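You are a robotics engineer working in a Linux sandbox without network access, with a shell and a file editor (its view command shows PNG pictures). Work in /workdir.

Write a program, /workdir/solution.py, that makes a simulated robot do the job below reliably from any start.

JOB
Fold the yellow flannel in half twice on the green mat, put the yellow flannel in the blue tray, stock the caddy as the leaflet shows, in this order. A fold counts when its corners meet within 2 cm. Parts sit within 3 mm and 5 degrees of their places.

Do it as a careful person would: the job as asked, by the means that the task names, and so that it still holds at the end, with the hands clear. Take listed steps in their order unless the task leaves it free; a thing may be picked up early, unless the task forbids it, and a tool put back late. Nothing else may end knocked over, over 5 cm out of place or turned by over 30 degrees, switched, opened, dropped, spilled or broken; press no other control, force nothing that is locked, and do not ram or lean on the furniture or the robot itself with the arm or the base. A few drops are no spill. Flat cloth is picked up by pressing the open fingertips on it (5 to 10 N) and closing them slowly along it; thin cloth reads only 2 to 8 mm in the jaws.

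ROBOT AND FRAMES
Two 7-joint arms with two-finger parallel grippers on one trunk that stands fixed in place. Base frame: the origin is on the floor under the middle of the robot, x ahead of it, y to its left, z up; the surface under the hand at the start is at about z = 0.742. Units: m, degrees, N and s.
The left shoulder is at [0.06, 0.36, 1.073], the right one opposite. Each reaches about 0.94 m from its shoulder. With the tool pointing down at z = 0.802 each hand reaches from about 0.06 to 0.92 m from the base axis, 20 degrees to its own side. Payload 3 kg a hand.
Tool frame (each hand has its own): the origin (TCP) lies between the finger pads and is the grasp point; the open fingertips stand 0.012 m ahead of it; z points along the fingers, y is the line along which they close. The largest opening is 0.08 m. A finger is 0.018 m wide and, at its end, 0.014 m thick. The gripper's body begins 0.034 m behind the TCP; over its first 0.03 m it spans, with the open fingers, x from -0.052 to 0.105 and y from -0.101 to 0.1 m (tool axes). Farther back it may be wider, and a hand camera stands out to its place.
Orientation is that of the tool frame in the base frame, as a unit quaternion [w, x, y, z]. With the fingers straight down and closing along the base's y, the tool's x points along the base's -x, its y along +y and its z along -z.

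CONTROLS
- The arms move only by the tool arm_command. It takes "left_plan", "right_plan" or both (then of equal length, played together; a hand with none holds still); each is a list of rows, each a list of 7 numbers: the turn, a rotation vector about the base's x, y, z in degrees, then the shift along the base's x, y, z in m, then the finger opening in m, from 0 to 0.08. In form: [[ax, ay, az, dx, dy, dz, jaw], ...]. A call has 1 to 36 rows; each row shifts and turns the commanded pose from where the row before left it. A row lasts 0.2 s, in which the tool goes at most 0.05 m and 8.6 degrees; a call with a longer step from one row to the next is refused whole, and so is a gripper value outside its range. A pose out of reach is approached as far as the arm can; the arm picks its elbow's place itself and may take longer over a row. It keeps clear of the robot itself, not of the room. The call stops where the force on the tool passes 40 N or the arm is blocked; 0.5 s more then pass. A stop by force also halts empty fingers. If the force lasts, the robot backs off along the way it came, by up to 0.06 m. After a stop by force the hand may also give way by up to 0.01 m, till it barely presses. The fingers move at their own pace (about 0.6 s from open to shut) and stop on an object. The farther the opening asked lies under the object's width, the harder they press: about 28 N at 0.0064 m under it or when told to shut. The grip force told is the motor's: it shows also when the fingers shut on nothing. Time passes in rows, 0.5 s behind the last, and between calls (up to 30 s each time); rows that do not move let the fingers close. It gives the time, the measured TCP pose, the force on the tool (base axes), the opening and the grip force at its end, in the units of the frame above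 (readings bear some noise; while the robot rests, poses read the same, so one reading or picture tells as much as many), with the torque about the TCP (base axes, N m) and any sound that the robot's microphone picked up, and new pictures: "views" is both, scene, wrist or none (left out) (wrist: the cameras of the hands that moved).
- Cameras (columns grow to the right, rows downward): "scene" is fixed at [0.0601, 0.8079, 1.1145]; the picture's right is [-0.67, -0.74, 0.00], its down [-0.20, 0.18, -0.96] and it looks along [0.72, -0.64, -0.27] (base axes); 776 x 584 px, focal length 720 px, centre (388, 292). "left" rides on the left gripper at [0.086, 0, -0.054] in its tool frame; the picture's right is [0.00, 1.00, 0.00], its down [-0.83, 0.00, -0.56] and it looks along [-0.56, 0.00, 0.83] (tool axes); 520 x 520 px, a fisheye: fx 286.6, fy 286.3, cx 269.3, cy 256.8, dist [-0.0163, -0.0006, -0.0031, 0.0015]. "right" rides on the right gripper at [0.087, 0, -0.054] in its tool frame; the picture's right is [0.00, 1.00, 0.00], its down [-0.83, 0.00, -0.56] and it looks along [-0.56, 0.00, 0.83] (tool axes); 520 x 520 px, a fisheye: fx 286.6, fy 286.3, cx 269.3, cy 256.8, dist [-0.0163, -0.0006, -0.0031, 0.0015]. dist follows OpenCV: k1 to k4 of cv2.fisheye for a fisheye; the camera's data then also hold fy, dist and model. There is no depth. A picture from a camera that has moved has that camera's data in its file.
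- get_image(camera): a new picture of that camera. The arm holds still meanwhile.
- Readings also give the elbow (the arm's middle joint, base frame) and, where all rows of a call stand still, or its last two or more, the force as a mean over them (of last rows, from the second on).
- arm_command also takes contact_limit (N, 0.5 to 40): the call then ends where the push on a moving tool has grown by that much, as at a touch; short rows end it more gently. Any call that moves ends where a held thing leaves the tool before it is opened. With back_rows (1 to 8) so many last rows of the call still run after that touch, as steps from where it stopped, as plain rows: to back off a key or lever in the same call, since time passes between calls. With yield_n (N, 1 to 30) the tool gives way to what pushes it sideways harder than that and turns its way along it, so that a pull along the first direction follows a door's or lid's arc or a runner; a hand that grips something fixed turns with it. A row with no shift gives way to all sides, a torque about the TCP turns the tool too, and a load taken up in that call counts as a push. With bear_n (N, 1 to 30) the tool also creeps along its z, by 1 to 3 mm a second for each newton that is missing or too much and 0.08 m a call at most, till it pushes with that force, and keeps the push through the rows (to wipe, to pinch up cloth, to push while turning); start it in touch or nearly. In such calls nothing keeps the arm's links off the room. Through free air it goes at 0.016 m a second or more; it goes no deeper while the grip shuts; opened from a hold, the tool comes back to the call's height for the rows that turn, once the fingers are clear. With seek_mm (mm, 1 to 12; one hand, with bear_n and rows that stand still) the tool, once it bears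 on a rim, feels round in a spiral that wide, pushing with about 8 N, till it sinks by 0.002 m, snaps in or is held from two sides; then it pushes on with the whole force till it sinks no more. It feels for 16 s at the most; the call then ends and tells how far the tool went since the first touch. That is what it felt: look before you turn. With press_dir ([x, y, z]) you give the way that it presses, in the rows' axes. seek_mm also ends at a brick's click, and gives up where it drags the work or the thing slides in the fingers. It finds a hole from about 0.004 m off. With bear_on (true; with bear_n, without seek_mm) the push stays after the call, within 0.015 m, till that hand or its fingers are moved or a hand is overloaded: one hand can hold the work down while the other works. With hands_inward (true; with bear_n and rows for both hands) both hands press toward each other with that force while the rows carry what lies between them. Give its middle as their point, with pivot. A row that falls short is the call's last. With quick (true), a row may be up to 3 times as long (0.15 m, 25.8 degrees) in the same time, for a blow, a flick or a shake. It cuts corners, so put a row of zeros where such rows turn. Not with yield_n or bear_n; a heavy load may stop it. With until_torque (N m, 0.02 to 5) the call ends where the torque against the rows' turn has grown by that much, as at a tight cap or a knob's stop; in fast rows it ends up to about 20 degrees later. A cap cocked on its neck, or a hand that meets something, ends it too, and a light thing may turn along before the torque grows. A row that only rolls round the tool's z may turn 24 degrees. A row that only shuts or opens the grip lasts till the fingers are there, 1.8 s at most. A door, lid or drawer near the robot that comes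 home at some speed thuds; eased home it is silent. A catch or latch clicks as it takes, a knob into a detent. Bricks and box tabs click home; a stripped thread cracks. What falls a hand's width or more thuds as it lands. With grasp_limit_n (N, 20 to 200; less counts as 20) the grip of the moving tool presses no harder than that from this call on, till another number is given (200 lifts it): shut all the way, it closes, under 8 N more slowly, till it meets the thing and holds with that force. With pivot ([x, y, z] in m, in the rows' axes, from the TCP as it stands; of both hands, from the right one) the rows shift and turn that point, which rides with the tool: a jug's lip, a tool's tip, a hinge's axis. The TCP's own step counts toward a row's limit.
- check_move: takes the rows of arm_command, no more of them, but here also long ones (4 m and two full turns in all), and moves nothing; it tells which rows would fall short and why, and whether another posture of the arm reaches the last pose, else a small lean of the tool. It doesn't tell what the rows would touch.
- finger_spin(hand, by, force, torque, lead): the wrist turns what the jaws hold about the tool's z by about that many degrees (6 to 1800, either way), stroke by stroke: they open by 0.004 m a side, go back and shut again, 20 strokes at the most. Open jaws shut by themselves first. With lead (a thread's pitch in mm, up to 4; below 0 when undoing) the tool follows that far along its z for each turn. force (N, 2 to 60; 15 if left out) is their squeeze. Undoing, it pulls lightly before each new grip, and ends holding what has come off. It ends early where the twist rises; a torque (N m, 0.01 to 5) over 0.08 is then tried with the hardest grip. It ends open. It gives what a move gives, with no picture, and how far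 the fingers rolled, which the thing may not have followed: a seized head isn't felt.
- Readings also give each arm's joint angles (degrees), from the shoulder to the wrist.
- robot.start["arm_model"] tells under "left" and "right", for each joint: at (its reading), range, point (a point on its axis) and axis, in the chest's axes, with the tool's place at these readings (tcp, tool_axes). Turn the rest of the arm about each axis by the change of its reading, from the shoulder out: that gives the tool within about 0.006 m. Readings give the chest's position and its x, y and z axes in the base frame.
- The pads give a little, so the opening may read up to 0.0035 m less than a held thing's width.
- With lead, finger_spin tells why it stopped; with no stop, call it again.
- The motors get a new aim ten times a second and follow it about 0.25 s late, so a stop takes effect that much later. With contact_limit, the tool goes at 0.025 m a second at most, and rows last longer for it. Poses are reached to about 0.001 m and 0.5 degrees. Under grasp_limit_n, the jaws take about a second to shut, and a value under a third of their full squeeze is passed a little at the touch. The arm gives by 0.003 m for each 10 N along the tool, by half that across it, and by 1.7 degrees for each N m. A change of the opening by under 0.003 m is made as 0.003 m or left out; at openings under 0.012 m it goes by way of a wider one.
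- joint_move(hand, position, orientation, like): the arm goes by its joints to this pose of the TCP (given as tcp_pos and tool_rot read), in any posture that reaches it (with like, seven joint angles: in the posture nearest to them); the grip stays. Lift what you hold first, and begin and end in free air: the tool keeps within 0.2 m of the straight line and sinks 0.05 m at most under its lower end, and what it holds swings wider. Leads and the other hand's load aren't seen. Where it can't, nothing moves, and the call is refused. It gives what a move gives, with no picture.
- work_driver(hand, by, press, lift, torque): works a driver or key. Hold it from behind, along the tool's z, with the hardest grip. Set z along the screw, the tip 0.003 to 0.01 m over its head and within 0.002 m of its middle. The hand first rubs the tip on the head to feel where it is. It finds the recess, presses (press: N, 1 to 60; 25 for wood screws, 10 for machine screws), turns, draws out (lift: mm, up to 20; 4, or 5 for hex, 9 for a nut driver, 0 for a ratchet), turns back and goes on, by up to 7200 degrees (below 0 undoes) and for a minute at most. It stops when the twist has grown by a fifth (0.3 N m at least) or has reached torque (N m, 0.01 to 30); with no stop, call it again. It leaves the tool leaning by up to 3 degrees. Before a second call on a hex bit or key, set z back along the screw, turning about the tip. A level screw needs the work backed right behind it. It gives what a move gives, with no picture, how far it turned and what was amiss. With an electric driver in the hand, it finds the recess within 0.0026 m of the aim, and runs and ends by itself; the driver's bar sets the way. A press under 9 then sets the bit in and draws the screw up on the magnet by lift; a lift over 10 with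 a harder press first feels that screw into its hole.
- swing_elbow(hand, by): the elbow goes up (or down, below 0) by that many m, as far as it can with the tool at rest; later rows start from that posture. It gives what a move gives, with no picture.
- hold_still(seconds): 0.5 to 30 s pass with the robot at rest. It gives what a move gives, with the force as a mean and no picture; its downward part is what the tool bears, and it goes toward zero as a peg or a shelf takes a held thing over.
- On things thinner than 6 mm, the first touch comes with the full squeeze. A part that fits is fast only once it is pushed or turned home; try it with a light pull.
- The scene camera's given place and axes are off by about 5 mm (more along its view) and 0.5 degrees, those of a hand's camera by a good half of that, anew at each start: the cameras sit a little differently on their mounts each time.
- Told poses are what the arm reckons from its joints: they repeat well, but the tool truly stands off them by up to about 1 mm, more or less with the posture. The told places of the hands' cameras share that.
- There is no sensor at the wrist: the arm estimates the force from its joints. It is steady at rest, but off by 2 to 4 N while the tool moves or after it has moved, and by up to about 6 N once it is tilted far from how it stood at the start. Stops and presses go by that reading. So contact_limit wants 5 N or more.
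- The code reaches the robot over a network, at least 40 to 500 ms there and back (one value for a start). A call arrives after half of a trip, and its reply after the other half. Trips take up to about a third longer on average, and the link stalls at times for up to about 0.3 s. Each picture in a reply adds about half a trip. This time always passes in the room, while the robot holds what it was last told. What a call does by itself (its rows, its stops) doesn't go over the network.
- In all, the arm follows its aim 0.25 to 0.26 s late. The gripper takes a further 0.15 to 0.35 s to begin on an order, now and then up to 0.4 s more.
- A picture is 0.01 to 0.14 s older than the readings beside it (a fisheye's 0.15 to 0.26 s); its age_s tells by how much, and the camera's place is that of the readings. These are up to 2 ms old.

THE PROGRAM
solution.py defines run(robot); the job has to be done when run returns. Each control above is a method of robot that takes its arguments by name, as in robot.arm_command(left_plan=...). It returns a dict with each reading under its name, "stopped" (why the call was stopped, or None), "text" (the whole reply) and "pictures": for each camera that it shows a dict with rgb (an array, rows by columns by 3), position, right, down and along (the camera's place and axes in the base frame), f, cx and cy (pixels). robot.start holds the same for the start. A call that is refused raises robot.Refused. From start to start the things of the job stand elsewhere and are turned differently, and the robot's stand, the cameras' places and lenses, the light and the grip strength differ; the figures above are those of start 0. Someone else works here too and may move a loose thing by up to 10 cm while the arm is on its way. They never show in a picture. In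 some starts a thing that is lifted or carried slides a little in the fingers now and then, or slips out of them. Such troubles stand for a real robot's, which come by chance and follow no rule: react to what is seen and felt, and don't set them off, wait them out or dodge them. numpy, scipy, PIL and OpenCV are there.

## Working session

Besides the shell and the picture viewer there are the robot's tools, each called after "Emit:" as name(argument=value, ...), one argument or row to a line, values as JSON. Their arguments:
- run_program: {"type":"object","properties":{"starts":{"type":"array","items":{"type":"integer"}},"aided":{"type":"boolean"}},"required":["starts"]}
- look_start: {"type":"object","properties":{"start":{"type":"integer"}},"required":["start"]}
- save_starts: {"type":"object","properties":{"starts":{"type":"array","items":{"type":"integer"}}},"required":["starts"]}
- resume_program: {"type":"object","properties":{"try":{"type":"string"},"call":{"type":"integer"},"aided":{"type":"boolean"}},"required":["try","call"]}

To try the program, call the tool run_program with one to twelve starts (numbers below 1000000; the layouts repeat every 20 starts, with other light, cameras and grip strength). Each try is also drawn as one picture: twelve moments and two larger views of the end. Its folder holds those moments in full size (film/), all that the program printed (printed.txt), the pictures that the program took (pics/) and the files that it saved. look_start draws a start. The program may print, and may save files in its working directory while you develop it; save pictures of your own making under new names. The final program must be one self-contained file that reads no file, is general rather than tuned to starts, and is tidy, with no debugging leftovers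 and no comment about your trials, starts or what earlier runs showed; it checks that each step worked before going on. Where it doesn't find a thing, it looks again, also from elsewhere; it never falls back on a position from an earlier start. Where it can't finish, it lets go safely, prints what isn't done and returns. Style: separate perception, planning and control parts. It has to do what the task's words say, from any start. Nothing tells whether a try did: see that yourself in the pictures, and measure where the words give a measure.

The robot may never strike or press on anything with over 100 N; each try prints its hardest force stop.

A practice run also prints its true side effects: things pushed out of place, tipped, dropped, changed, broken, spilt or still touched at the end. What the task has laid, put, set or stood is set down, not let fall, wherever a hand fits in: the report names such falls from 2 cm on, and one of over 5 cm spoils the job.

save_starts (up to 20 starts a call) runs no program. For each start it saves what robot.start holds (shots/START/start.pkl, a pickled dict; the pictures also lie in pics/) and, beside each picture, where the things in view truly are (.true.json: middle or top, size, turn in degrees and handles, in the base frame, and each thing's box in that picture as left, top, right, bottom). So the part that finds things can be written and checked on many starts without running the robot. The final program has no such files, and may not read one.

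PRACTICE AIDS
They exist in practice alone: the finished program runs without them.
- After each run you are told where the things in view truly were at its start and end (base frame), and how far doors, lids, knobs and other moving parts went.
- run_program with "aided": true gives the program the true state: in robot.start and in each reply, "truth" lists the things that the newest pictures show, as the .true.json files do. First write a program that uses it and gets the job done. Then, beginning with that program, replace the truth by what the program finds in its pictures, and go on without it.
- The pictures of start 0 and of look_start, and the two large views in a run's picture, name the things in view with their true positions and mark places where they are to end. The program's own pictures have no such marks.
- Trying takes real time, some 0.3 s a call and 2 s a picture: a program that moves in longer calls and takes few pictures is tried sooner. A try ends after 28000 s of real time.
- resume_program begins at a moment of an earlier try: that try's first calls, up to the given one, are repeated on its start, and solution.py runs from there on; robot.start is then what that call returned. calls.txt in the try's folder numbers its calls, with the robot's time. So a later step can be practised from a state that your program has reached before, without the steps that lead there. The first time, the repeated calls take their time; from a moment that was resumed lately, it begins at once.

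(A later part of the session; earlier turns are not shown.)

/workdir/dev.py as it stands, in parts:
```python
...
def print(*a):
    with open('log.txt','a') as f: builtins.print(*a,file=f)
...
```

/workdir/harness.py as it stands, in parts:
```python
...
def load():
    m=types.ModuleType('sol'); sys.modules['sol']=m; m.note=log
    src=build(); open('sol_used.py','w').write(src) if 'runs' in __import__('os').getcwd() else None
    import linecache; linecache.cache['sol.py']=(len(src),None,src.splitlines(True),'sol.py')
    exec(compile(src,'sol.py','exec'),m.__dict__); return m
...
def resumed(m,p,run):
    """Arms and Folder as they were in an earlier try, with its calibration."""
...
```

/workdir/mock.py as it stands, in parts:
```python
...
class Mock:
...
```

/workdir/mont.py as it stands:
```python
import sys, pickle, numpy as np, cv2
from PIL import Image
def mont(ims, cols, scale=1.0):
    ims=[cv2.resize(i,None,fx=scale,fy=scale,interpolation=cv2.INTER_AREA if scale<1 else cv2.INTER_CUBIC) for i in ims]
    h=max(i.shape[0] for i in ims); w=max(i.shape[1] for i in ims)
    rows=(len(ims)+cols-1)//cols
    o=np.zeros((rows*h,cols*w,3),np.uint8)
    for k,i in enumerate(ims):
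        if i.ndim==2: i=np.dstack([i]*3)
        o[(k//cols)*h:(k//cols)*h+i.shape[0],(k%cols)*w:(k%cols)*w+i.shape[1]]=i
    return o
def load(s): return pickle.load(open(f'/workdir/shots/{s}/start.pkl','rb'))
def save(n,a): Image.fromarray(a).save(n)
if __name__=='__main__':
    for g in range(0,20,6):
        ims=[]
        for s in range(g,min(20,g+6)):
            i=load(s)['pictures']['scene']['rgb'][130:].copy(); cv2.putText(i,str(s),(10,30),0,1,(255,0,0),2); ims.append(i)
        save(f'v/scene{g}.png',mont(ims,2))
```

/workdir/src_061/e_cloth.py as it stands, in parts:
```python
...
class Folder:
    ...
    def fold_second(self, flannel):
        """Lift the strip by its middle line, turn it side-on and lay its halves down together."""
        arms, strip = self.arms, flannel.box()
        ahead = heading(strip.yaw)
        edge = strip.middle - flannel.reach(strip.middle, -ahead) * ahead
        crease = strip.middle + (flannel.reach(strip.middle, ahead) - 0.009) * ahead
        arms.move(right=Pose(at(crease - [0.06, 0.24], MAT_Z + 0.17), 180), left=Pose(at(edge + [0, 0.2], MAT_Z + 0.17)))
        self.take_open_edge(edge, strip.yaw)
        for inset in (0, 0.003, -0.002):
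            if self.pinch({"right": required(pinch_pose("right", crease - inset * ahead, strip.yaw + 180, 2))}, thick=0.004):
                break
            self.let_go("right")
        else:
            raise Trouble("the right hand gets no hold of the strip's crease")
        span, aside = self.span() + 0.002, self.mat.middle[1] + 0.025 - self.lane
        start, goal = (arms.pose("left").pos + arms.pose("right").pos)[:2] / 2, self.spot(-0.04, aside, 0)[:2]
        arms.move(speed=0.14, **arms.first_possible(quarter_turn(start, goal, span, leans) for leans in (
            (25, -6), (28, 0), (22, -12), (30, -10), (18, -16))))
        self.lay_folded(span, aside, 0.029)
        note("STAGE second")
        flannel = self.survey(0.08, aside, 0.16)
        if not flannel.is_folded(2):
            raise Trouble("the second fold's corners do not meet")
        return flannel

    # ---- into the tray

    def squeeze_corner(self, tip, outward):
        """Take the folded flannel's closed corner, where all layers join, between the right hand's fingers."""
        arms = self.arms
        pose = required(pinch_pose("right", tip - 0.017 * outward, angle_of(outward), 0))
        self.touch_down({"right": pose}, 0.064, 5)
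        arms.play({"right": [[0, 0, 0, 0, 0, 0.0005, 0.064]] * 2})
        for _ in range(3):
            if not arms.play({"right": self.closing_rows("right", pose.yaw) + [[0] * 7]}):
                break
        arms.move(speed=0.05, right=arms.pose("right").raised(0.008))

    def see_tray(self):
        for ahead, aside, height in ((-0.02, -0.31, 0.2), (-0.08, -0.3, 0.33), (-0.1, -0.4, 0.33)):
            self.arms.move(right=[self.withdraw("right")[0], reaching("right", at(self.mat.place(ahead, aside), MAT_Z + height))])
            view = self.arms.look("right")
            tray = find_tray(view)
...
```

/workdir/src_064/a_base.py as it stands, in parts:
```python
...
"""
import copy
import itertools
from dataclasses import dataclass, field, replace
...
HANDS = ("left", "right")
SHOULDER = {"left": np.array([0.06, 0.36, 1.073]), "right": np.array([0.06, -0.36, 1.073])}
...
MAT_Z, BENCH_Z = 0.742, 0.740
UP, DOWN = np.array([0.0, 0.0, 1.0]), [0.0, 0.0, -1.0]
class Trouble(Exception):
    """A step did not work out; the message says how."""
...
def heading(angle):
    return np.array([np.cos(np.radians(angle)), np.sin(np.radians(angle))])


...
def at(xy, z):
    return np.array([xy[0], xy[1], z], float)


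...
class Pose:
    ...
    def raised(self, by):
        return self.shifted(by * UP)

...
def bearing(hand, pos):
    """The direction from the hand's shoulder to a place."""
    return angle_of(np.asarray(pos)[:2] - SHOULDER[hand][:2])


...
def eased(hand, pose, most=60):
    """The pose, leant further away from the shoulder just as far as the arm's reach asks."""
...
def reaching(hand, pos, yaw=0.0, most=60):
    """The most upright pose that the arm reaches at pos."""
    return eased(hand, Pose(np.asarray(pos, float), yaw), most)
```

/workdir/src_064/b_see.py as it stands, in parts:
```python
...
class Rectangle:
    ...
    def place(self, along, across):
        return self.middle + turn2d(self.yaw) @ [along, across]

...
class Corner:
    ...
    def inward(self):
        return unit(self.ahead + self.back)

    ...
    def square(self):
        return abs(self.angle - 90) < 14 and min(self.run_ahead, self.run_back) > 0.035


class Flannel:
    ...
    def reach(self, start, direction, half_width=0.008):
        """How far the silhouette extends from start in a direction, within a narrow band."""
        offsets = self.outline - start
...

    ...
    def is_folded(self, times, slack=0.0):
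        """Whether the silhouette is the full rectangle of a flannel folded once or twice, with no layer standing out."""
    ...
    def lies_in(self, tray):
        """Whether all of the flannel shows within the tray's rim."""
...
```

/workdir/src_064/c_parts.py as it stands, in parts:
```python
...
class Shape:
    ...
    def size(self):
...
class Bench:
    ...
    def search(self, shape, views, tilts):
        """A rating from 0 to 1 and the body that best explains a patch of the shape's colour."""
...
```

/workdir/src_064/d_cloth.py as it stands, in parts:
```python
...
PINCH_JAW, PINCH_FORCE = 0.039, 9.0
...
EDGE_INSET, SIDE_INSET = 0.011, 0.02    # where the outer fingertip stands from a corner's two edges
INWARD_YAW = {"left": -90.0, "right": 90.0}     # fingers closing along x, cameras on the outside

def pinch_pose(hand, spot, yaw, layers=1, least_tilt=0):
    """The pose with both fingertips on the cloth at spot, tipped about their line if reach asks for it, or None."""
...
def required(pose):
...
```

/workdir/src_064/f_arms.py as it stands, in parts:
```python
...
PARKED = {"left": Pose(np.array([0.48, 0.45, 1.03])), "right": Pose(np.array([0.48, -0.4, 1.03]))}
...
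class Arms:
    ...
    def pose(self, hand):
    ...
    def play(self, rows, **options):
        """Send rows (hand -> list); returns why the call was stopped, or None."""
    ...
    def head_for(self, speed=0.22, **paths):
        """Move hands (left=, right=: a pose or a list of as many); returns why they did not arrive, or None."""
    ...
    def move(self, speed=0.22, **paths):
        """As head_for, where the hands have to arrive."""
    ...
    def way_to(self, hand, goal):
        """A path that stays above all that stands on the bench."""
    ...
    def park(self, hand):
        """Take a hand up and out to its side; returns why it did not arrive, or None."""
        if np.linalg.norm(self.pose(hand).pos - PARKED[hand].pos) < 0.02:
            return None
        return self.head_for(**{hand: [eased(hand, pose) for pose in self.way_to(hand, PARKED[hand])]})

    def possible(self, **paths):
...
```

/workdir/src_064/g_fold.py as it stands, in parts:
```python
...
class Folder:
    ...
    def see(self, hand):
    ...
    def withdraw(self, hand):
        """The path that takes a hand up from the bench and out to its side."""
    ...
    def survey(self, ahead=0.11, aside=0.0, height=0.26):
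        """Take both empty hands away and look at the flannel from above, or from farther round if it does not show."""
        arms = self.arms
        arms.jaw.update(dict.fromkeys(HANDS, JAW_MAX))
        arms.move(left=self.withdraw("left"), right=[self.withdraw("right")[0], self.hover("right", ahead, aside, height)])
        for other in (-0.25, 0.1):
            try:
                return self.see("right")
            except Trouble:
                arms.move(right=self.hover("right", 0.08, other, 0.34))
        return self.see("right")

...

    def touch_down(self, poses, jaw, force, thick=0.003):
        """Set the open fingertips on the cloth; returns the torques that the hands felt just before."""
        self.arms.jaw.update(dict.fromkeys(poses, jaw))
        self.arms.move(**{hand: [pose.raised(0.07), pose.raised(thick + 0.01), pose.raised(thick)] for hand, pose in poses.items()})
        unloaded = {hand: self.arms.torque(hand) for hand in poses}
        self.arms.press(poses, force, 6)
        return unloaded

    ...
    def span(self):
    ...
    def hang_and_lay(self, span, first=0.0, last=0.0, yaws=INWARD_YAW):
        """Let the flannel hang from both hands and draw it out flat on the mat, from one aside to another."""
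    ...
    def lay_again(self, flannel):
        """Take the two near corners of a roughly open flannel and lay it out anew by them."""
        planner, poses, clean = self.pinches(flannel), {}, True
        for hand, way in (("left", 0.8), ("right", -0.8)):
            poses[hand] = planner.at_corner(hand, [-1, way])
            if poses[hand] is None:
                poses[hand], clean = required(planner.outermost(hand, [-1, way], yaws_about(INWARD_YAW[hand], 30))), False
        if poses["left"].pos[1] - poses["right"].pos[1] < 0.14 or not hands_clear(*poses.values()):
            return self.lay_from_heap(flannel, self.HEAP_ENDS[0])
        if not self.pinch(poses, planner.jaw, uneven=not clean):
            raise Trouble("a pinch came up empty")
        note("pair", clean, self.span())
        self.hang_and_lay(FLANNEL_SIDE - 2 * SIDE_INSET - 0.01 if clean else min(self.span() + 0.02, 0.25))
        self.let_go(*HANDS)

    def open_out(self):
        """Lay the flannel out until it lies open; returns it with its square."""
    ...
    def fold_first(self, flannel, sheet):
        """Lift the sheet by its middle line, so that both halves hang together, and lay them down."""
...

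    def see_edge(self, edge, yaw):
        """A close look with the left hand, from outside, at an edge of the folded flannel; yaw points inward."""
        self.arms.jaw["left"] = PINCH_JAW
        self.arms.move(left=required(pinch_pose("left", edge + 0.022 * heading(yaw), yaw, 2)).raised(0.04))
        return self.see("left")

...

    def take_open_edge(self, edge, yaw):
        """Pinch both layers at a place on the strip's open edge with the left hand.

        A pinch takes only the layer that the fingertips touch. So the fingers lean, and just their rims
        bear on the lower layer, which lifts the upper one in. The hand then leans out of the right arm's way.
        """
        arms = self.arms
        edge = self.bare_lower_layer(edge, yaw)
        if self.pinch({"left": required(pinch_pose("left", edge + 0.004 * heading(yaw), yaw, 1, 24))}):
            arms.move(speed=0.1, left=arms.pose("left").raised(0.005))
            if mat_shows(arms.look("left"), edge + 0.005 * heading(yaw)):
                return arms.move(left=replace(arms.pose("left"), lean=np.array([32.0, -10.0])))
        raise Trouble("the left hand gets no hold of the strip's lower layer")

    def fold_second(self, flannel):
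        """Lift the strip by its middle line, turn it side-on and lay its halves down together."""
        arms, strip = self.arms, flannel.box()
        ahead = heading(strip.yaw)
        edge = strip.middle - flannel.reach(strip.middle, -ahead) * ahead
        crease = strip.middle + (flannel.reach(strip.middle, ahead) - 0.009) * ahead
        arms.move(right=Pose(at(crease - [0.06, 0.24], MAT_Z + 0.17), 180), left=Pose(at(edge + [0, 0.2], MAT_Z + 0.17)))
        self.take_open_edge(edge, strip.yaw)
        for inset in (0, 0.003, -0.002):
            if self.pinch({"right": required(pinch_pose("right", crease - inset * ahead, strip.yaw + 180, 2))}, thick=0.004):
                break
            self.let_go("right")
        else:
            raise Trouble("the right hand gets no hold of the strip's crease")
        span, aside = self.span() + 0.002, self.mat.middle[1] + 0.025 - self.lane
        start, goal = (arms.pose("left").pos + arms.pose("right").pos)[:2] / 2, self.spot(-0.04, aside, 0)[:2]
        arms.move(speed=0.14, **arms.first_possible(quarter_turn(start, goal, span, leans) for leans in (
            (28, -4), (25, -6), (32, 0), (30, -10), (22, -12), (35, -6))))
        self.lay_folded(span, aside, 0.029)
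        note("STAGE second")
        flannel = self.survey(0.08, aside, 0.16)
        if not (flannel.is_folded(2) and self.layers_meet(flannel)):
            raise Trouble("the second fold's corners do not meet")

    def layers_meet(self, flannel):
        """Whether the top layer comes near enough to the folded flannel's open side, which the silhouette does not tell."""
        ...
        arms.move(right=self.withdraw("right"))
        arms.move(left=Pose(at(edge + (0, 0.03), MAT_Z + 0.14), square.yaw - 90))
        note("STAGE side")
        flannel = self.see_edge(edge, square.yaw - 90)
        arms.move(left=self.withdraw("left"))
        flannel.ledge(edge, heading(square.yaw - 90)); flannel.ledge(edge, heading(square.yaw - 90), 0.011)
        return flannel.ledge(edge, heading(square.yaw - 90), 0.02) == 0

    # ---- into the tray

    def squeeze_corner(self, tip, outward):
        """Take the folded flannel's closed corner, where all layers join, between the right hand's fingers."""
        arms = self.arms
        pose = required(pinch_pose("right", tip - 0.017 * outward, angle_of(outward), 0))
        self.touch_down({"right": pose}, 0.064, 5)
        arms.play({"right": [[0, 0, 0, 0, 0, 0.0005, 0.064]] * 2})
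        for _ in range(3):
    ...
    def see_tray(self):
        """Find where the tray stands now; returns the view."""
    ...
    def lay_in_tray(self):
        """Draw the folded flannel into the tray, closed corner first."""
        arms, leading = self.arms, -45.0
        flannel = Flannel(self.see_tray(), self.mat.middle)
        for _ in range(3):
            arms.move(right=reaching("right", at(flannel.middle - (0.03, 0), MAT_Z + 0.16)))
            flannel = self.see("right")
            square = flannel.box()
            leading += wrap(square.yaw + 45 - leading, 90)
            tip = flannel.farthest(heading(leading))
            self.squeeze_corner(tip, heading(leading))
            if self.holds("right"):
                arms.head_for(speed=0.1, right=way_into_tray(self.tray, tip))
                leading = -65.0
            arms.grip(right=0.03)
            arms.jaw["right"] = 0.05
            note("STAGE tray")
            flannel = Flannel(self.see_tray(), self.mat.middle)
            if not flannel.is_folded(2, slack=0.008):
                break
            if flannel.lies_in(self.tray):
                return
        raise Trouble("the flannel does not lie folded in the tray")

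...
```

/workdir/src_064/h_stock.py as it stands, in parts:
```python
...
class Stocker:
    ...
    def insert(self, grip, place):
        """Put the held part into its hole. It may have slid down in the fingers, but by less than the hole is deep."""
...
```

```bash
cd /workdir && python3 - <<'E'
import re
p='src/f_arms.py'; s=open(p).read()
s=s.replace('''        return self.head_for(**{hand: [eased(hand, pose) for pose in self.way_to(hand, PARKED[hand])]})
''','''        return self.head_for(**{hand: [eased(hand, pose) for pose in self.way_to(hand, PARKED[hand])]}) or self.unwind(hand)

    def unwind(self, hand):
        """Bring an arm whose shoulder has wound round back to its plain posture; the hand must be in free air."""
        angles = self.reading[hand + "_joint angles"]
        if abs(angles[2]) > 35:
            plain = [np.sign(-SHOULDER[hand][1]) * bearing(hand, self.pose(hand).pos), 20, 0, angles[3], 0, 55, angles[6]]
            with contextlib.suppress(self.robot.Refused):
                self.reading = self.robot.joint_move(hand=hand, position=self.reading[hand + "_tcp_pos"],
                                                     orientation=self.reading[hand + "_tool_rot"], like=[float(v) for v in plain])
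            note("unwind", hand, np.round(angles), np.round(self.reading[hand + "_joint angles"]))
''')
open(p,'w').write(s)
p='src/a_base.py'; s=open(p).read(); s=s.replace('import copy\n','import contextlib\nimport copy\n'); open(p,'w').write(s)
p='src/g_fold.py'; s=open(p).read()
s=s.replace('''        for other in (-0.25, 0.1):
            try:''','''        for hand in HANDS if height > 0.25 else ():
            arms.unwind(hand)
        for other in (-0.25, 0.1):
            try:''')
s=s.replace('''        self.hang_and_lay(FLANNEL_SIDE - 2 * SIDE_INSET - 0.01 if clean else min(self.span() + 0.02, 0.25))
''','''        self.hang_and_lay(min(self.span() + 0.02, FLANNEL_SIDE - 2 * SIDE_INSET - 0.01 if clean else 0.25))
''')
a=s.index('    def see_edge('); b=s.index('    def take_open_edge(')
s=s[:a]+'''    def see_edge(self, hand, edge, yaw, inset=0.022):
        """A close look from outside at an edge of the folded flannel; yaw points inward."""
        self.arms.move(**{hand: required(pinch_pose(hand, edge + inset * heading(yaw), self.turned(hand, edge, yaw), 2)).raised(0.04)})
        return self.see(hand)

    @staticmethod
    def turned(hand, place, yaw):
        """The yaw nearest to this one that the wrist allows."""
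        return max(yaw, bearing(hand, place) - 110) if hand == "right" else yaw

    def slide_top_layer(self, hand, spot, yaw, by, layers):
        """Slide the top layer along yaw with the fingertips; it springs back by some 4 mm."""
        arms, jaw = self.arms, self.arms.jaw[hand]
        self.touch_down({hand: required(pinch_pose(hand, spot, self.turned(hand, spot, yaw), layers))}, jaw, 5, rise=0.03)
        arms.play({hand: [[0, 0, 0, *(by / 4 * heading(yaw)), 0, jaw]] * 4}, bear_n=5, press_dir=DOWN)
        arms.move(speed=0.1, **{hand: arms.pose(hand).raised(0.012)})
        note("push", by)

    def bare_lower_layer(self, edge, yaw):
        """Push the strip's upper layer back until a narrow ledge of the lower one shows; returns its edge."""
        self.arms.jaw["left"], inward = PINCH_JAW, heading(yaw)
        for attempt in range(5):
            flannel = self.see_edge("left", edge, yaw)
            edge, ledge = edge - flannel.reach(edge, -inward, 0.025) * inward, flannel.ledge(edge, inward)
            if ledge > 0.0065:
                return edge
            self.slide_top_layer("left", edge + (0.012 + ledge) * inward, yaw, 0.008 + 0.001 * attempt if ledge > 0.0045 else 0.011, 2)
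        raise Trouble("the strip's lower layer does not show")

'''+s[b:]
s=s.replace('''    def touch_down(self, poses, jaw, force, thick=0.003):''','''    def touch_down(self, poses, jaw, force, thick=0.003, rise=0.07):''')
s=s.replace('[pose.raised(0.07), pose.raised(thick + 0.01), pose.raised(thick)]','[pose.raised(rise), pose.raised(thick + 0.01), pose.raised(thick)]')
a=s.index('        if not (flannel.is_folded(2) and self.layers_meet(flannel)):'); b=s.index('    # ---- into the tray')
s=s[:a]+'''        if not flannel.is_folded(2):
            raise Trouble("the second fold's corners do not meet")
        arms.move(right=self.withdraw("right"))
        self.even_up("left", flannel.box())

    def even_up(self, hand, square):
        """Draw the folded flannel's top layer out to its open side if it lies back, which the silhouette does not tell."""
        arms, yaw = self.arms, square.yaw - 90
        edge = square.place(0.04 - square.size[0] / 2, square.size[1] / 2)
        arms.jaw[hand] = 0.015
        arms.move(**{hand: reaching(hand, at(edge, MAT_Z + 0.14), self.turned(hand, edge, yaw))})
        for _ in range(3):
            note("STAGE side")
            flannel = self.see_edge(hand, edge, yaw, 0.04)
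            edge, ledge = edge - flannel.reach(edge, -heading(yaw), 0.025) * heading(yaw), flannel.ledge(edge, heading(yaw))
            if ledge < LEDGE_LIMIT:
                return arms.move(**{hand: self.withdraw(hand)})
            self.slide_top_layer(hand, edge + (ledge + 0.012) * heading(yaw), yaw, -ledge, 4)
        raise Trouble("the folded flannel's top layer lies back")

'''+s[b:]
s=s.replace('''            if flannel.lies_in(self.tray):
                return
''','''            if flannel.lies_in(self.tray):
                return self.even_up("right", flannel.box())
''')
open(p,'w').write(s)
p='src/d_cloth.py'; s=open(p).read()
s=s.replace('INWARD_YAW = {','LEDGE_LIMIT = 0.012          # how far back the folded flannel\'s top layer may seem to lie\nINWARD_YAW = {',1); open(p,'w').write(s)
E
cat mock.py t_mock.py | head -90; cat t_x.py
```

```text
"""A kinematic stand-in for the robot, to catch coding errors: pictures come from a list of files."""
import pickle,numpy as np
from scipy.spatial.transform import Rotation as R
from cam import loadpic
class Mock:
    class Refused(Exception): pass
    def __init__(s,m,pics,start=16):
        s.m=m; s.start=pickle.load(open(f'/workdir/shots/{start}/start.pkl','rb')); s.r=dict(s.start); s.pics=list(pics); s.t=0; s.worst=0
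        s.yaw={h:0.0 for h in m.HANDS}
    def hold_still(s,seconds): s.t+=seconds; return dict(s.r)
    def check_move(s,**k): return {'text':'every row is in reach'}
    def get_image(s,camera):
        p=s.pics.pop(0) if len(s.pics)>1 else s.pics[0]; return {'pictures':{camera:loadpic(p)}}
    def arm_command(s,**k):
        m=s.m
        for h in m.HANDS:
            rows=k.get(h+'_plan')
            if rows is None: continue
            assert 1<=len(rows)<=36
            for r in rows:
                assert np.linalg.norm(r[:3])<=8.6 and np.linalg.norm(r[3:6])<=0.05 and 0<=r[6]<=0.08,r
                w,x,y,z=s.r[h+'_tool_rot']; q=R.from_rotvec(r[:3],degrees=True)*R.from_quat([x,y,z,w]); x,y,z,w=q.as_quat()
                s.r[h+'_tool_rot']=[w,x,y,z]; s.r[h+'_tcp_pos']=np.array(s.r[h+'_tcp_pos'])+r[3:6]; s.r[h+'_gripper_width']=max(r[6],0.003); s.r[h+'_gripper_force']=20*(r[6]==0)
                P=m.Pose.from_rotation(s.r[h+'_tcp_pos'],q,s.yaw[h]); s.yaw[h]=P.yaw
                j=list(s.r[h+'_joint angles']); j[6]=(P.yaw-m.bearing(h,P.pos))*(1 if h=='left' else -1); s.r[h+'_joint angles']=j
                st=m.stretch(h,P); rel=P.yaw-m.bearing(h,P.pos)
                if st>0.712 or not(-209<rel*(1 if h=='left' else -1)<119): print('  LIMIT',h,P.pos.round(3),round(P.yaw),P.lean.round(),round(st,3))
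            n=len(rows)
        s.t+=0.2*n+0.7; s.r['stopped']=None; return dict(s.r)
import harness,numpy as np,mock,glob,time,re
m=harness.load(); np.set_printoptions(precision=3,suppress=True); m.note=lambda *a:print('  ',*a)
r='runs/062_start148/'
L=[l for l in open(r+'log.txt') if "{'camera'" in l]
def pics(*keys): return [glob.glob(r+'c%03d_*.png'%int(l[1:l.index(']')]))[0] for l in L if any(k in l for k in keys)]
R=mock.Mock(m,pics('see_tray')[:1],8)
A,F=harness.resumed(m,R,'062_start148'); F.see_tray()
R.pics=pics('see>look'); del R.pics[3]; t=time.time()
s=F.open_out(); print(time.time()-t)
fl=F.fold_first(*s)
e=pics('take_open_edge'); nxt=R.pics[1:]; R.pics=[e[0],e[1],nxt[0],e[0]]
F.fold_second(fl)
tr=pics('see_tray'); R.pics=[tr[0],nxt[1],tr[1]]; F.lay_in_tray(); print(R.t)
from ds import *
import sys,re,json,glob
from scipy import ndimage
def strip(f,place,inward,half=0.035,deep=0.03):
    along=m.left_of(inward); s=np.arange(-half,half,0.001); d=np.arange(0,deep,0.0003)
    rim=np.array([place+a*along-f.reach(place+a*along,-inward,0.002)*inward for a in s])
    pts=rim[:,None]+d[:,None]*inward
    rgb=f.view.sample(np.dstack([pts,np.full(pts.shape[:2],m.FLANNEL_Z)]))
    return rgb,d
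def seam(rgb,d):
    L=np.log(rgb[...,0]+rgb[...,1]); L=ndimage.gaussian_filter1d(L,1.0,axis=0)
    g=np.abs(ndimage.gaussian_filter1d(L,1.5,axis=1,order=1)); g=ndimage.uniform_filter1d(g,3,axis=1)
    g=np.minimum(g/np.median(g[:,10:]),6); g[:,d<0.0028]=0
    acc=np.zeros(len(d)); pos=d.copy()*0
    for row in g:
        cand=np.stack([np.roll(acc,k)-1.0*abs(k) for k in(-2,-1,0,1,2)]); b=cand.argmax(0); src=(np.arange(len(d))-(b-2))%len(d)
        acc=cand.max(0)+row; pos=pos[src]+d
    return acc/len(g),pos/len(g),g
ims=[]
for dd in sorted(sum([glob.glob(f'runs/{r}*') for r in sys.argv[1:]],[])):
    for l in open(dd+'/log.txt'):
        if 'take_open_edge>see>look t' in l:
            n=int(l[1:l.index(']')]); v=view(dd,n); f=m.Flannel(v,cal(dd)[1].middle); c=v.pose.pos[:2]; inward=m.heading(v.pose.yaw)
            rgb,d=strip(f,c,inward); acc,pos,g=seam(rgb,d); k=acc.argmax(); far=np.abs(pos-pos[k])>0.003
            i=rgb/np.median(rgb[...,0])*170; i=np.clip((i-100)*2.2,0,255).astype(np.uint8).transpose(1,0,2)[::-1]; i=cv2.resize(i,(233,100))
            G=cv2.resize((g.T[::-1]*42).astype(np.uint8),(233,100)); i=np.vstack([i,np.dstack([G]*3)]).copy()
            cv2.putText(i,f"{dd[5:].replace('start','')} {pos[k]*1000:.1f} s{acc[k]:.1f}/",(3,14),0,0.5,(255,255,255),1); ims.append(i)
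save('v/a.png',mont(ims,7))
```

```bash
cd /workdir && sed -i 's/yaw, -ledge, 4)/yaw, -ledge, 5)/' src/g_fold.py && cat > t_mock.py <<'E'
import harness,numpy as np,mock,glob,time,re
m=harness.load(); np.set_printoptions(precision=3,suppress=True); m.note=lambda *a:print('  ',*a)
r='runs/064_start165/'
P=lambda *ns:[glob.glob(r+'c%03d_*.png'%n)[0] for n in ns]
R=mock.Mock(m,P(28),5)
A,F=harness.resumed(m,R,'064_start165'); F.see_tray()
R.pics=P(166,179); s=F.open_out(); fl=F.fold_first(*s)
L=[int(l[1:l.index(']')]) for l in open(r+'log.txt') if "{'camera'" in l]; print([n for n in L if 179<n<240])
R.pics=P(*[n for n in L if 179<n<218],212)
F.fold_second(fl)
R.pics=P(*[n for n in L if 218<n<236]); 
try: F.lay_in_tray()
except m.Trouble as t: print(t)
print(R.t)
E
python3 t_mock.py; cat > solution.py <<'E'
import sys; sys.path.insert(0,'/workdir')
import harness, numpy as np
def f(m,p):
    A,F=harness.resumed(m,p,'064_start165')
    fl=F.see('right')
    A.move(right=F.withdraw('right'))
    try: F.even_up('left',fl.box())
    except m.Trouble as t: m.note('T',t); A.move(left=F.withdraw('left'))
    m.LEDGE_LIMIT=0.008
    try: F.lay_in_tray()
    except m.Trouble as t: m.note('T',t); A.move(right=F.withdraw('right'))
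    F.survey()
    for h,like in (('right',[-101,-50,106,100,55,70,-10]),('left',[-114,-58,113,120,55,70,0])):
        A.reading=p.joint_move(hand=h,position=A.reading[h+'_tcp_pos'],orientation=A.reading[h+'_tool_rot'],like=like)
        m.note(A.reading['text'][:600])
        A.unwind(h); m.note(A.reading['text'][:600])
def run(robot): harness.run(robot,f)
E
```

```text
   sheet 0.31443931400617847 -0.9891093289852364 -0.0014023781 0.0054410696 [0.581 0.009] [ 0.575 -0.306]
   open 0.8890425817751196
   STAGE first
   box [0.164 0.323] -0.2010650634765625 1.0060802674919642 0.9566614625521542
[183, 190, 197, 212, 217, 221, 224, 234]
   ledge 0.003 3.5 6.0
   push 0.011
   ledge 0.003 8.3 6.0
   mat shows -0.35180026
   STAGE second
   box [0.172 0.17 ] -0.427520751953125 1.1224711162415786 0.9599179280322342
   STAGE side
   ledge 0.003 18.3 5.7
   push -0.01833499999999999
   STAGE side
   ledge 0.003 12.1 2.6
   STAGE tray
   box [0.166 0.165] -16.903488159179688 1.0430992446934488 0.9561236835939769
   inside -0.015382302736394418
   STAGE side
   ledge 0.003 3.7 1.7
133.20000000000002
```

Emit:
resume_program(
  try="064_start165",
  call=212,
  aided=true,
)

```text
start 165: the program ran to its end; ended at 475 s after 33 calls; force stops 0; side effects: none; picture: runs/065_start165/film.png
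truly, at the start (base frame, m): yellow flannel middle [0.768, -0.149, 0.762], its own corners [[0.803, -0.043, 0.743], [0.824, -0.162, 0.743], [0.669, -0.216, 0.743], [0.761, -0.183, 0.783]], 24% lying open; green mat top [0.758, -0.12, 0.742], turned -90.0 degrees; tray top [0.728, -0.46, 0.744], turned -90.0 degrees; polishing caddy middle [0.815, 0.106, 0.758], turned -121.0 degrees; polish bottle middle [0.667, 0.193, 0.783], turned -28.0 degrees; large felt bob middle [0.683, 0.304, 0.771], turned -78.0 degrees; small felt bob middle [0.566, 0.4, 0.773], turned -152.0 degrees; compound bar middle [0.734, 0.403, 0.767], turned -173.0 degrees; compound bar middle [0.575, 0.253, 0.767], turned 65.0 degrees; compound bar middle [0.602, 0.14, 0.767], turned 20.0 degrees; blue tray middle [0.728, -0.46, 0.755], turned -90.0 degrees
truly, at the end (base frame, m): yellow flannel middle [0.656, -0.078, 0.747], its own corners [[0.585, 0.016, 0.743], [0.586, 0.009, 0.749], [0.591, -0.017, 0.743], [0.584, -0.008, 0.743]], 27% lying open; green mat top [0.758, -0.12, 0.742], turned -90.0 degrees; tray top [0.728, -0.46, 0.744], turned -90.0 degrees; polishing caddy middle [0.815, 0.106, 0.758], turned -121.0 degrees; polish bottle middle [0.667, 0.193, 0.783], turned -28.0 degrees; large felt bob middle [0.683, 0.304, 0.771], turned -78.0 degrees; small felt bob middle [0.566, 0.4, 0.773], turned -152.0 degrees; compound bar middle [0.734, 0.403, 0.767], turned -173.0 degrees; compound bar middle [0.575, 0.253, 0.767], turned 65.0 degrees; compound bar middle [0.602, 0.14, 0.767], turned 20.0 degrees; blue tray middle [0.728, -0.46, 0.755], turned -90.0 degrees
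```

```bash
cd /workdir; cut -c1-420 runs/065_start165/log.txt | grep -v wait
```

```text
[2] see>look t= r=2 {'camera': 'right'}  [[0.583, -0.006, 0.745], [0.581, -0.024, 0.752], [0.591, -0.017, 0.743], [0.584, -0.015, 0.744]] 0.26
[3] move>head_for t=421.6 r=4   r:[0.5232, -0.5136, 1.0022] F[0.7, 0.5, 0.1] T[0.02, 0.01, 0.17] w0.0798 g0.2 r-0.11
[4] even_up>move>head_for t=424.5 r=3   l:[0.6208, -0.0031, 0.8827] F[-1.4, 0.4, 0.4] T[0.02, -0.18, 0.01] w0.0146 g0.0 r-0.16
STAGE side
[5] see_edge>move>head_for t=425.7 r=1   l:[0.6203, -0.0434, 0.798] F[-1.7, 1.5, 0.7] T[-0.11, -0.12, -0.04] w0.0146 g0.0 r0.16
[7] see_edge>see>look t= r=2 {'camera': 'left'}  [[0.583, -0.006, 0.745], [0.581, -0.024, 0.752], [0.591, -0.017, 0.743], [0.584, -0.015, 0.744]] 0.26
ledge 0.003 17.8 5.8
[8] touch_down>move>head_for t=428.7 r=2   l:[0.6198, -0.0379, 0.7668] F[-1.4, -0.3, 0.7] T[0.1, -0.07, -0.02] w0.0146 g0.1 r-0.08
[9] slide_top_layer>touch_down>press t=430.5 r=6 {'bear_n': 5, 'press_dir': [0.0, 0.0, -1.0]}  l:[0.6199, -0.0375, 0.7598] F[-1.2, -0.2, 2.4] T[0.06, -0.08, 0.03] w0.0146 g0.0 r-0.08
[10] even_up>slide_top_layer t=431.8 r=7 {'bear_n': 5, 'press_dir': [0.0, 0.0, -1.0]}  l:[0.62, -0.0205, 0.7589] F[-0.3, -3.1, 5.1] T[0.21, -0.06, 0.0] w0.0146 g0.0 r-0.08
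[11] slide_top_layer>move>head_for t=432.6 r=3   l:[0.6191, -0.0196, 0.7686] F[-1.9, -0.1, 0.3] T[0.19, -0.15, -0.04] w0.0146 g0.0 r-0.24
push -0.0178
STAGE side
[12] see_edge>move>head_for t=433.4 r=2   l:[0.6204, -0.0475, 0.7982] F[-0.4, 0.0, -0.6] T[0.09, 0.06, -0.04] w0.0146 g0.2 r-0.16
[14] see_edge>see>look t= r=2 {'camera': 'left'}  [[0.585, 0.009, 0.743], [0.584, -0.004, 0.751], [0.591, -0.017, 0.743], [0.584, -0.008, 0.743]] 0.27
ledge 0.003 13.0 5.8
[15] touch_down>move>head_for t=436.2 r=2   l:[0.6205, -0.0169, 0.7671] F[-2.1, -0.3, -0.2] T[0.16, -0.13, 0.06] w0.0146 g0.0 r0.32
[16] slide_top_layer>touch_down>press t=438.0 r=6 {'bear_n': 5, 'press_dir': [0.0, 0.0, -1.0]}  l:[0.6206, -0.0167, 0.7592] F[-3.2, 1.0, 4.5] T[0.12, -0.17, -0.04] w0.0146 g0.1 r0.32
[17] even_up>slide_top_layer t=439.3 r=8 {'bear_n': 5, 'press_dir': [0.0, 0.0, -1.0]}  l:[0.6203, -0.0047, 0.7587] F[-2.0, -2.6, 4.0] T[0.13, -0.27, -0.05] w0.0146 g0.1 r0.32
[18] slide_top_layer>move>head_for t=440.1 r=4   l:[0.6202, -0.0034, 0.7685] F[-1.8, 0.1, 0.0] T[0.1, -0.17, -0.19] w0.0146 g0.0 r0.32
push -0.013
STAGE side
[19] see_edge>move>head_for t=441.6 r=3   l:[0.62, -0.032, 0.798] F[-1.5, 0.7, 0.3] T[-0.07, -0.09, -0.01] w0.0146 g0.0 r-0.0
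[21] see_edge>see>look t= r=2 {'camera': 'left'}  [[0.585, 0.016, 0.743], [0.586, 0.009, 0.749], [0.591, -0.017, 0.743], [0.584, -0.008, 0.743]] 0.27
ledge 0.003 8.4 6.0
[22] even_up>move>head_for t=447.4 r=4   l:[0.5219, 0.2042, 1.0014] F[-2.2, -0.5, 0.5] T[0.08, -0.14, -0.08] w0.0146 g0.2 r0.0
[23] see_tray>move>head_for t=450.1 r=2   r:[0.7377, -0.4305, 0.9428] F[-0.3, 0.4, -0.8] T[-0.03, -0.09, 0.22] w0.0798 g0.1 r0.11
[25] lay_in_tray>see_tray>look t= r=2 {'camera': 'right'}  [[0.585, 0.016, 0.743], [0.586, 0.009, 0.749], [0.591, -0.017, 0.743], [0.584, -0.008, 0.743]] 0.27
T the flannel is not in view
[26] move>head_for t=453.6 r=2   r:[0.5223, -0.5142, 1.0012] F[-0.3, -0.2, -0.7] T[0.04, -0.14, 0.13] w0.0798 g0.0 r0.23
[27] survey>move>head_for t=457.7 r=3   l:[0.5221, 0.2055, 1.0023] F[-0.6, 0.3, 0.3] T[0.04, -0.05, -0.12] w0.0795 g0.1 r0.23 r:[0.6628, -0.1554, 1.003] F[-1.4, 1.1, -0.8] T[-0.24, -0.25, 0.25] w0.0798 g0.1 r0.0
[29] survey>see>look t= r=2 {'camera': 'right'}  [[0.585, 0.016, 0.743], [0.586, 0.009, 0.749], [0.591, -0.017, 0.743], [0.584, -0.008, 0.743]] 0.27
[30]  t=464.4 r=4 {'hand': 'right', 'position': [0.6628, -0.1553, 1.0029], 'orientation': [-0.003, -0.002, 1.0, 0.0], 'like': [-101, -50, 106, 100, 55, 70, -10]} 
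clock: 464.4
left_tcp_pos: [0.5221, 0.2055, 1.0022]
left_tool_rot: [-0.002, -0.001, 1.0, 0.002]
left_ft_force: [-0.8, 0.3, -0.2]
left_torque: [0.03, -0.1, -0.09]
left_gripper_width: 0.0795
left_gripper_force: 0.0
left_joint angles: [-9.7, -5.8, 28.0, 135.4, 3.4, 50.0, 16.1]
left_elbow: [0.106, 0.3291, 1.3949]
right_tcp_pos: [0.6625, -0.1556, 1.0035]
right_tool_rot: [-0.003, -0.002, 1.0, -0.001]
right_ft_force: [0.4, 0.6, 0.4]
right_torque: [0.01, 0.0, 0.15]
right_gripper_width: 0.0798
right_gripper_force: 0.0
right_joint angles: [-101.4, -48.9, 102.8, 99.9, 49.8, 74.2, -10.9]
right_elbow: [0.1
[31] unwind t=468.9 r=5 {'hand': 'right', 'position': [0.6625, -0.1556, 1.0035], 'orientation': [-0.003, -0.002, 1.0, -0.001], 'like': [18.73966529030466, 20.0, 0.0, 99.9, 0.0, 55.0, -10.9]} 
unwind right [-101.0, -49.0, 103.0, 100.0, 50.0, 74.0, -11.0] [33.0, 20.0, -16.0, 103.0, 6.0, 58.0, 15.0]
clock: 468.9
left_tcp_pos: [0.5222, 0.2057, 1.0022]
left_tool_rot: [-0.002, -0.001, 1.0, 0.002]
left_ft_force: [-0.5, 0.0, -0.7]
left_torque: [-0.01, -0.06, -0.03]
left_gripper_width: 0.0795
left_gripper_force: 0.1
left_joint angles: [-9.7, -5.8, 28.0, 135.4, 3.4, 50.0, 16.1]
left_elbow: [0.106, 0.3291, 1.3949]
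right_tcp_pos: [0.6629, -0.1555, 1.0034]
right_tool_rot: [-0.003, -0.002, 1.0, -0.002]
right_ft_force: [-0.1, 0.8, 0.2]
right_torque: [-0.1, -0.06, 0.23]
right_gripper_width: 0.0798
right_gripper_force: 0.0
right_joint angles: [32.7, 19.6, -15.5, 103.1, 5.9, 58.4, 14.7]
right_elbow: [0.
[32]  t=472.2 r=3 {'hand': 'left', 'position': [0.5222, 0.2057, 1.0022], 'orientation': [-0.002, -0.001, 1.0, 0.002], 'like': [-114, -58, 113, 120, 55, 70, 0]} 
clock: 472.2
left_tcp_pos: [0.5225, 0.2062, 1.0027]
left_tool_rot: [-0.002, -0.001, 1.0, 0.003]
left_ft_force: [-1.5, -0.2, 0.5]
left_torque: [0.15, -0.15, -0.02]
left_gripper_width: 0.0795
left_gripper_force: 0.0
left_joint angles: [-74.0, -62.8, 78.5, 130.0, 61.6, 81.0, -24.3]
left_elbow: [0.0619, 0.0748, 1.2322]
right_tcp_pos: [0.6627, -0.1555, 1.0034]
right_tool_rot: [-0.003, -0.002, 1.0, -0.002]
right_ft_force: [-0.3, 0.8, 0.0]
right_torque: [-0.03, -0.07, 0.19]
right_gripper_width: 0.0798
right_gripper_force: 0.0
right_joint angles: [32.7, 19.5, -15.4, 103.2, 5.9, 58.4, 14.7]
right_elbow
[33] unwind t=474.5 r=2 {'hand': 'left', 'position': [0.5225, 0.2062, 1.0027], 'orientation': [-0.002, -0.001, 1.0, 0.003], 'like': [18.39405779147851, 20.0, 0.0, 130.0, 0.0, 55.0, -24.3]} 
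unwind left [-74.0, -63.0, 78.0, 130.0, 62.0, 81.0, -24.0] [-20.0, -6.0, 38.0, 135.0, 5.0, 50.0, 15.0]
clock: 474.5
left_tcp_pos: [0.5232, 0.2063, 1.0025]
left_tool_rot: [-0.002, -0.003, 1.0, 0.003]
left_ft_force: [-1.4, -0.3, 0.7]
left_torque: [0.18, -0.2, -0.08]
left_gripper_width: 0.0795
left_gripper_force: 0.0
left_joint angles: [-20.2, -6.5, 38.3, 135.3, 4.8, 50.2, 15.1]
left_elbow: [0.1049, 0.3219, 1.394]
right_tcp_pos: [0.6629, -0.1555, 1.0035]
right_tool_rot: [-0.003, -0.002, 1.0, -0.002]
right_ft_force: [-0.5, 1.1, -0.6]
right_torque: [-0.05, -0.05, 0.16]
right_gripper_width: 0.0798
right_gripper_force: 0.1
right_joint angles: [32.7, 19.5, -15.5, 103.2, 5.9, 58.4, 14.7]
right_elbow: [0
```

```bash
cd /workdir && cat > t_ten.py <<'E'
"""Per second fold: grips, tension and the layers' offsets."""
import glob,re,sys,numpy as np,json
R=[]
for d in sorted(sum([glob.glob(f'runs/{r}*') for r in sys.argv[1:]],[])):
    st=''; S={}; T=[]; led=None
    G=lambda l,h:re.search(h+r':(\[.*?\]) F(\[.*?\]) T\[.*?\] w([\d.-]+) g([\d.-]+)',l)
    for l in open(d+'/log.txt'):
        if l.startswith('STAGE'): st=l.split()[1]
        if l.startswith('ledge 0.003') and 'held' not in S: led=float(l.split()[2])
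        if l.startswith('[') and 'held' in S and G(l,' l') and G(l,' r') and ('fold_second>move' in l or 'carry' in l or 'tighten' in l):
            a,b=G(l,' l'),G(l,' r'); T.append((json.loads(b[2])[1]-json.loads(a[2])[1])/2); W=[float(x) for x in(a[3],a[4],b[3],b[4])]; span=json.loads(a[1])[1]-json.loads(b[1])[1]
        mm=re.search(r'(\[\[.*\]\]) ([\d.]+)\s*$',l)
        if l.startswith('[') and mm:
            C=np.array(json.loads(mm[1]))
            if st=='first': S={'first':C}; T=[]; led=None
            elif 'take_open_edge>look' in l: S['held']=C; T=[]
            elif st=='second' and 'held' in S:
                C0,C1=S['first'],S['held']; o=np.argsort(C0[:,1]); P=[]
                for a,b in(o[:2],o[2:]):
                    if C1[a,2]+C0[a,2]<C1[b,2]+C0[b,2]: a,b=b,a
                    P.append((a,b))
                off=[(C[b]-C[a])[1]*1000 for a,b in P]; f1=[(C1[a]-C1[b])[0]*1000 for a,b in P]; g=np.linalg.norm(C[:,None]-C[None],axis=-1).max()*1000
                if g<40: R.append((np.mean(T[-3:]),f"{d[5:].replace('start','')} T {np.mean(T[-3:]):4.1f} span {span*1000:.0f} l {W[0]*1000:.1f}/{W[1]:.0f} r {W[2]*1000:.1f}/{W[3]:.0f} ledge {led} f1 {f1[0]:3.0f} {f1[1]:3.0f} -> off {off[0]:3.0f} {off[1]:3.0f} sum {sum(off)-sum(f1):3.0f} gap {g:.0f}"))
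                S={}
            st=''
for r in sorted(R): print(r[1])
E
python3 t_ten.py 062 064; python3 - <<'E'
import sys; sys.path.insert(0,'/workdir')
from mont import mont,save
import cv2
save('/workdir/v/a.png',mont([cv2.imread(f'/workdir/runs/{f}')[...,::-1] for f in('065_start165/c025_right.png','064_start165/c221_right.png','065_start165/c021_left.png')],3))
E
```

```text
062_148 T  0.4 span 148 l 1.6/28 r 1.9/28 ledge None f1   2  -1 -> off   8   5 sum  12 gap 10
062_143 T  0.5 span 144 l 3.4/28 r 2.3/4 ledge None f1   1   2 -> off   9  18 sum  24 gap 18
062_153 T  0.5 span 149 l 2.7/22 r 2.1/22 ledge None f1   1  -2 -> off  11   6 sum  18 gap 13
062_144 T  0.8 span 147 l 2.9/28 r 2.4/4 ledge None f1   3   0 -> off  20   2 sum  19 gap 22
062_142 T  0.8 span 149 l 3.4/10 r 1.7/41 ledge None f1  -1   1 -> off   0   1 sum   1 gap 8
064_177 T  0.8 span 146 l 3.9/7 r 4.2/9 ledge 7.7 f1  15   0 -> off  15   2 sum   2 gap 19
064_164 T  1.2 span 150 l 3.5/12 r 2.2/6 ledge 7.1 f1   2   1 -> off  11   2 sum  10 gap 16
064_167 T  1.9 span 149 l 2.9/28 r 2.4/5 ledge 7.3 f1  -2   1 -> off   3  15 sum  19 gap 16
062_158 T  2.4 span 149 l 3.2/27 r 1.8/27 ledge None f1  18   0 -> off  11  10 sum   3 gap 16
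064_163 T  2.5 span 151 l 3.5/27 r 2.4/6 ledge 7.2 f1   0   1 -> off  11  -1 sum   9 gap 21
064_172 T  2.5 span 146 l 3.3/11 r 2.0/28 ledge 7.1 f1  -3  -2 -> off   9  -3 sum  11 gap 11
064_177 T  2.8 span 145 l 3.7/8 r 1.9/30 ledge 7.1 f1  -2  -1 -> off  -2   1 sum   2 gap 12
064_165 T  3.0 span 146 l 2.8/35 r 2.5/5 ledge 8.3 f1   2  -2 -> off  18   2 sum  20 gap 19
062_157 T  3.2 span 142 l 2.6/39 r 1.7/39 ledge None f1  -2   2 -> off   9  14 sum  23 gap 16
062_159 T  3.4 span 150 l 3.6/25 r 3.3/25 ledge None f1   0  -3 -> off   4  -3 sum   4 gap 9
064_172 T  3.4 span 147 l 4.0/9 r 2.3/5 ledge 8.7 f1   0  -2 -> off   3   0 sum   5 gap 10
064_166 T  3.5 span 147 l 3.6/9 r 1.8/33 ledge 7.5 f1  -2   1 -> off   1  -3 sum  -1 gap 14
062_141 T  3.8 span 145 l 3.6/15 r 2.1/10 ledge None f1   2  -1 -> off   4   0 sum   3 gap 9
064_169 T  4.6 span 148 l 4.1/11 r 2.0/38 ledge 7.1 f1  -1  -2 -> off   7  -1 sum   9 gap 9
062_146 T  5.1 span 148 l 3.4/28 r 2.9/28 ledge None f1  -2  -2 -> off   2   4 sum  10 gap 13
062_141 T  5.5 span 144 l 3.9/12 r 3.9/13 ledge None f1  -4 -12 -> off  -2  -9 sum   5 gap 19
```

View /workdir/v/a.png

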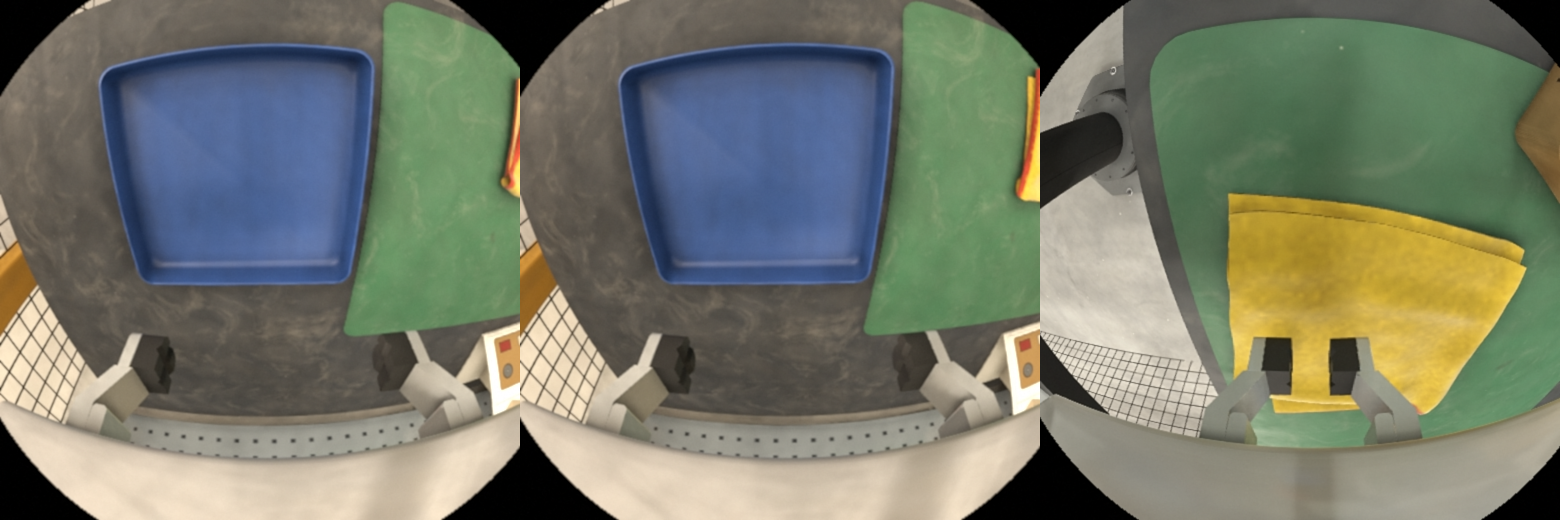

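```bash
cd /workdir && cat > t_held2.py <<'E'
import glob,re,sys,numpy as np,json,cv2
from mont import mont,save
R=[]
for d in sorted(sum([glob.glob(f'runs/{r}*') for r in sys.argv[1:]],[])):
    st=''; S={}
    for l in open(d+'/log.txt'):
        if l.startswith('STAGE'): st=l.split()[1]
        mm=re.search(r'(\[\[.*\]\]) ([\d.]+)\s*$',l)
        if l.startswith('[') and mm:
            C=np.array(json.loads(mm[1]))
            if st=='first': S={'first':C}
            elif 'take_open_edge>look' in l: S['held']=C; S['n']=int(l[1:l.index(']')])
            elif st=='second' and 'held' in S:
                C0,C1=S['first'],S['held']; o=np.argsort(C0[:,1]); P=[]
                for a,b in(o[:2],o[2:]):
                    if C1[a,2]+C0[a,2]<C1[b,2]+C0[b,2]: a,b=b,a
                    P.append((a,b))
                s=sum((C[b]-C[a])[1]*1000-(C1[a]-C1[b])[0]*1000 for a,b in P); f=f"{d}/c{S['n']:03d}_left."; p=json.load(open(f+'json'))['pose']
                if np.ptp(C,axis=0).max()<0.04:
                    i=cv2.imread(f+'png')[215:375,195:345,::-1].astype(float); i=np.clip(i/np.percentile(i[...,0],95)*235,0,255).astype(np.uint8); i=cv2.resize(i,None,fx=1.75,fy=1.75,interpolation=cv2.INTER_CUBIC)
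                    cv2.putText(i,f"{d[-3:]} s{s:.0f} w{p['left_gripper_width']*1000:.1f} g{p['left_gripper_force']:.0f}",(3,16),0,0.55,(255,255,255),2); R.append((s,i))
                S={}
            st=''
save('v/a.png',mont([r[1] for r in sorted(R,key=lambda r:r[0])],7))
E
python3 t_held2.py 062 064
```

```text
(no output)
```

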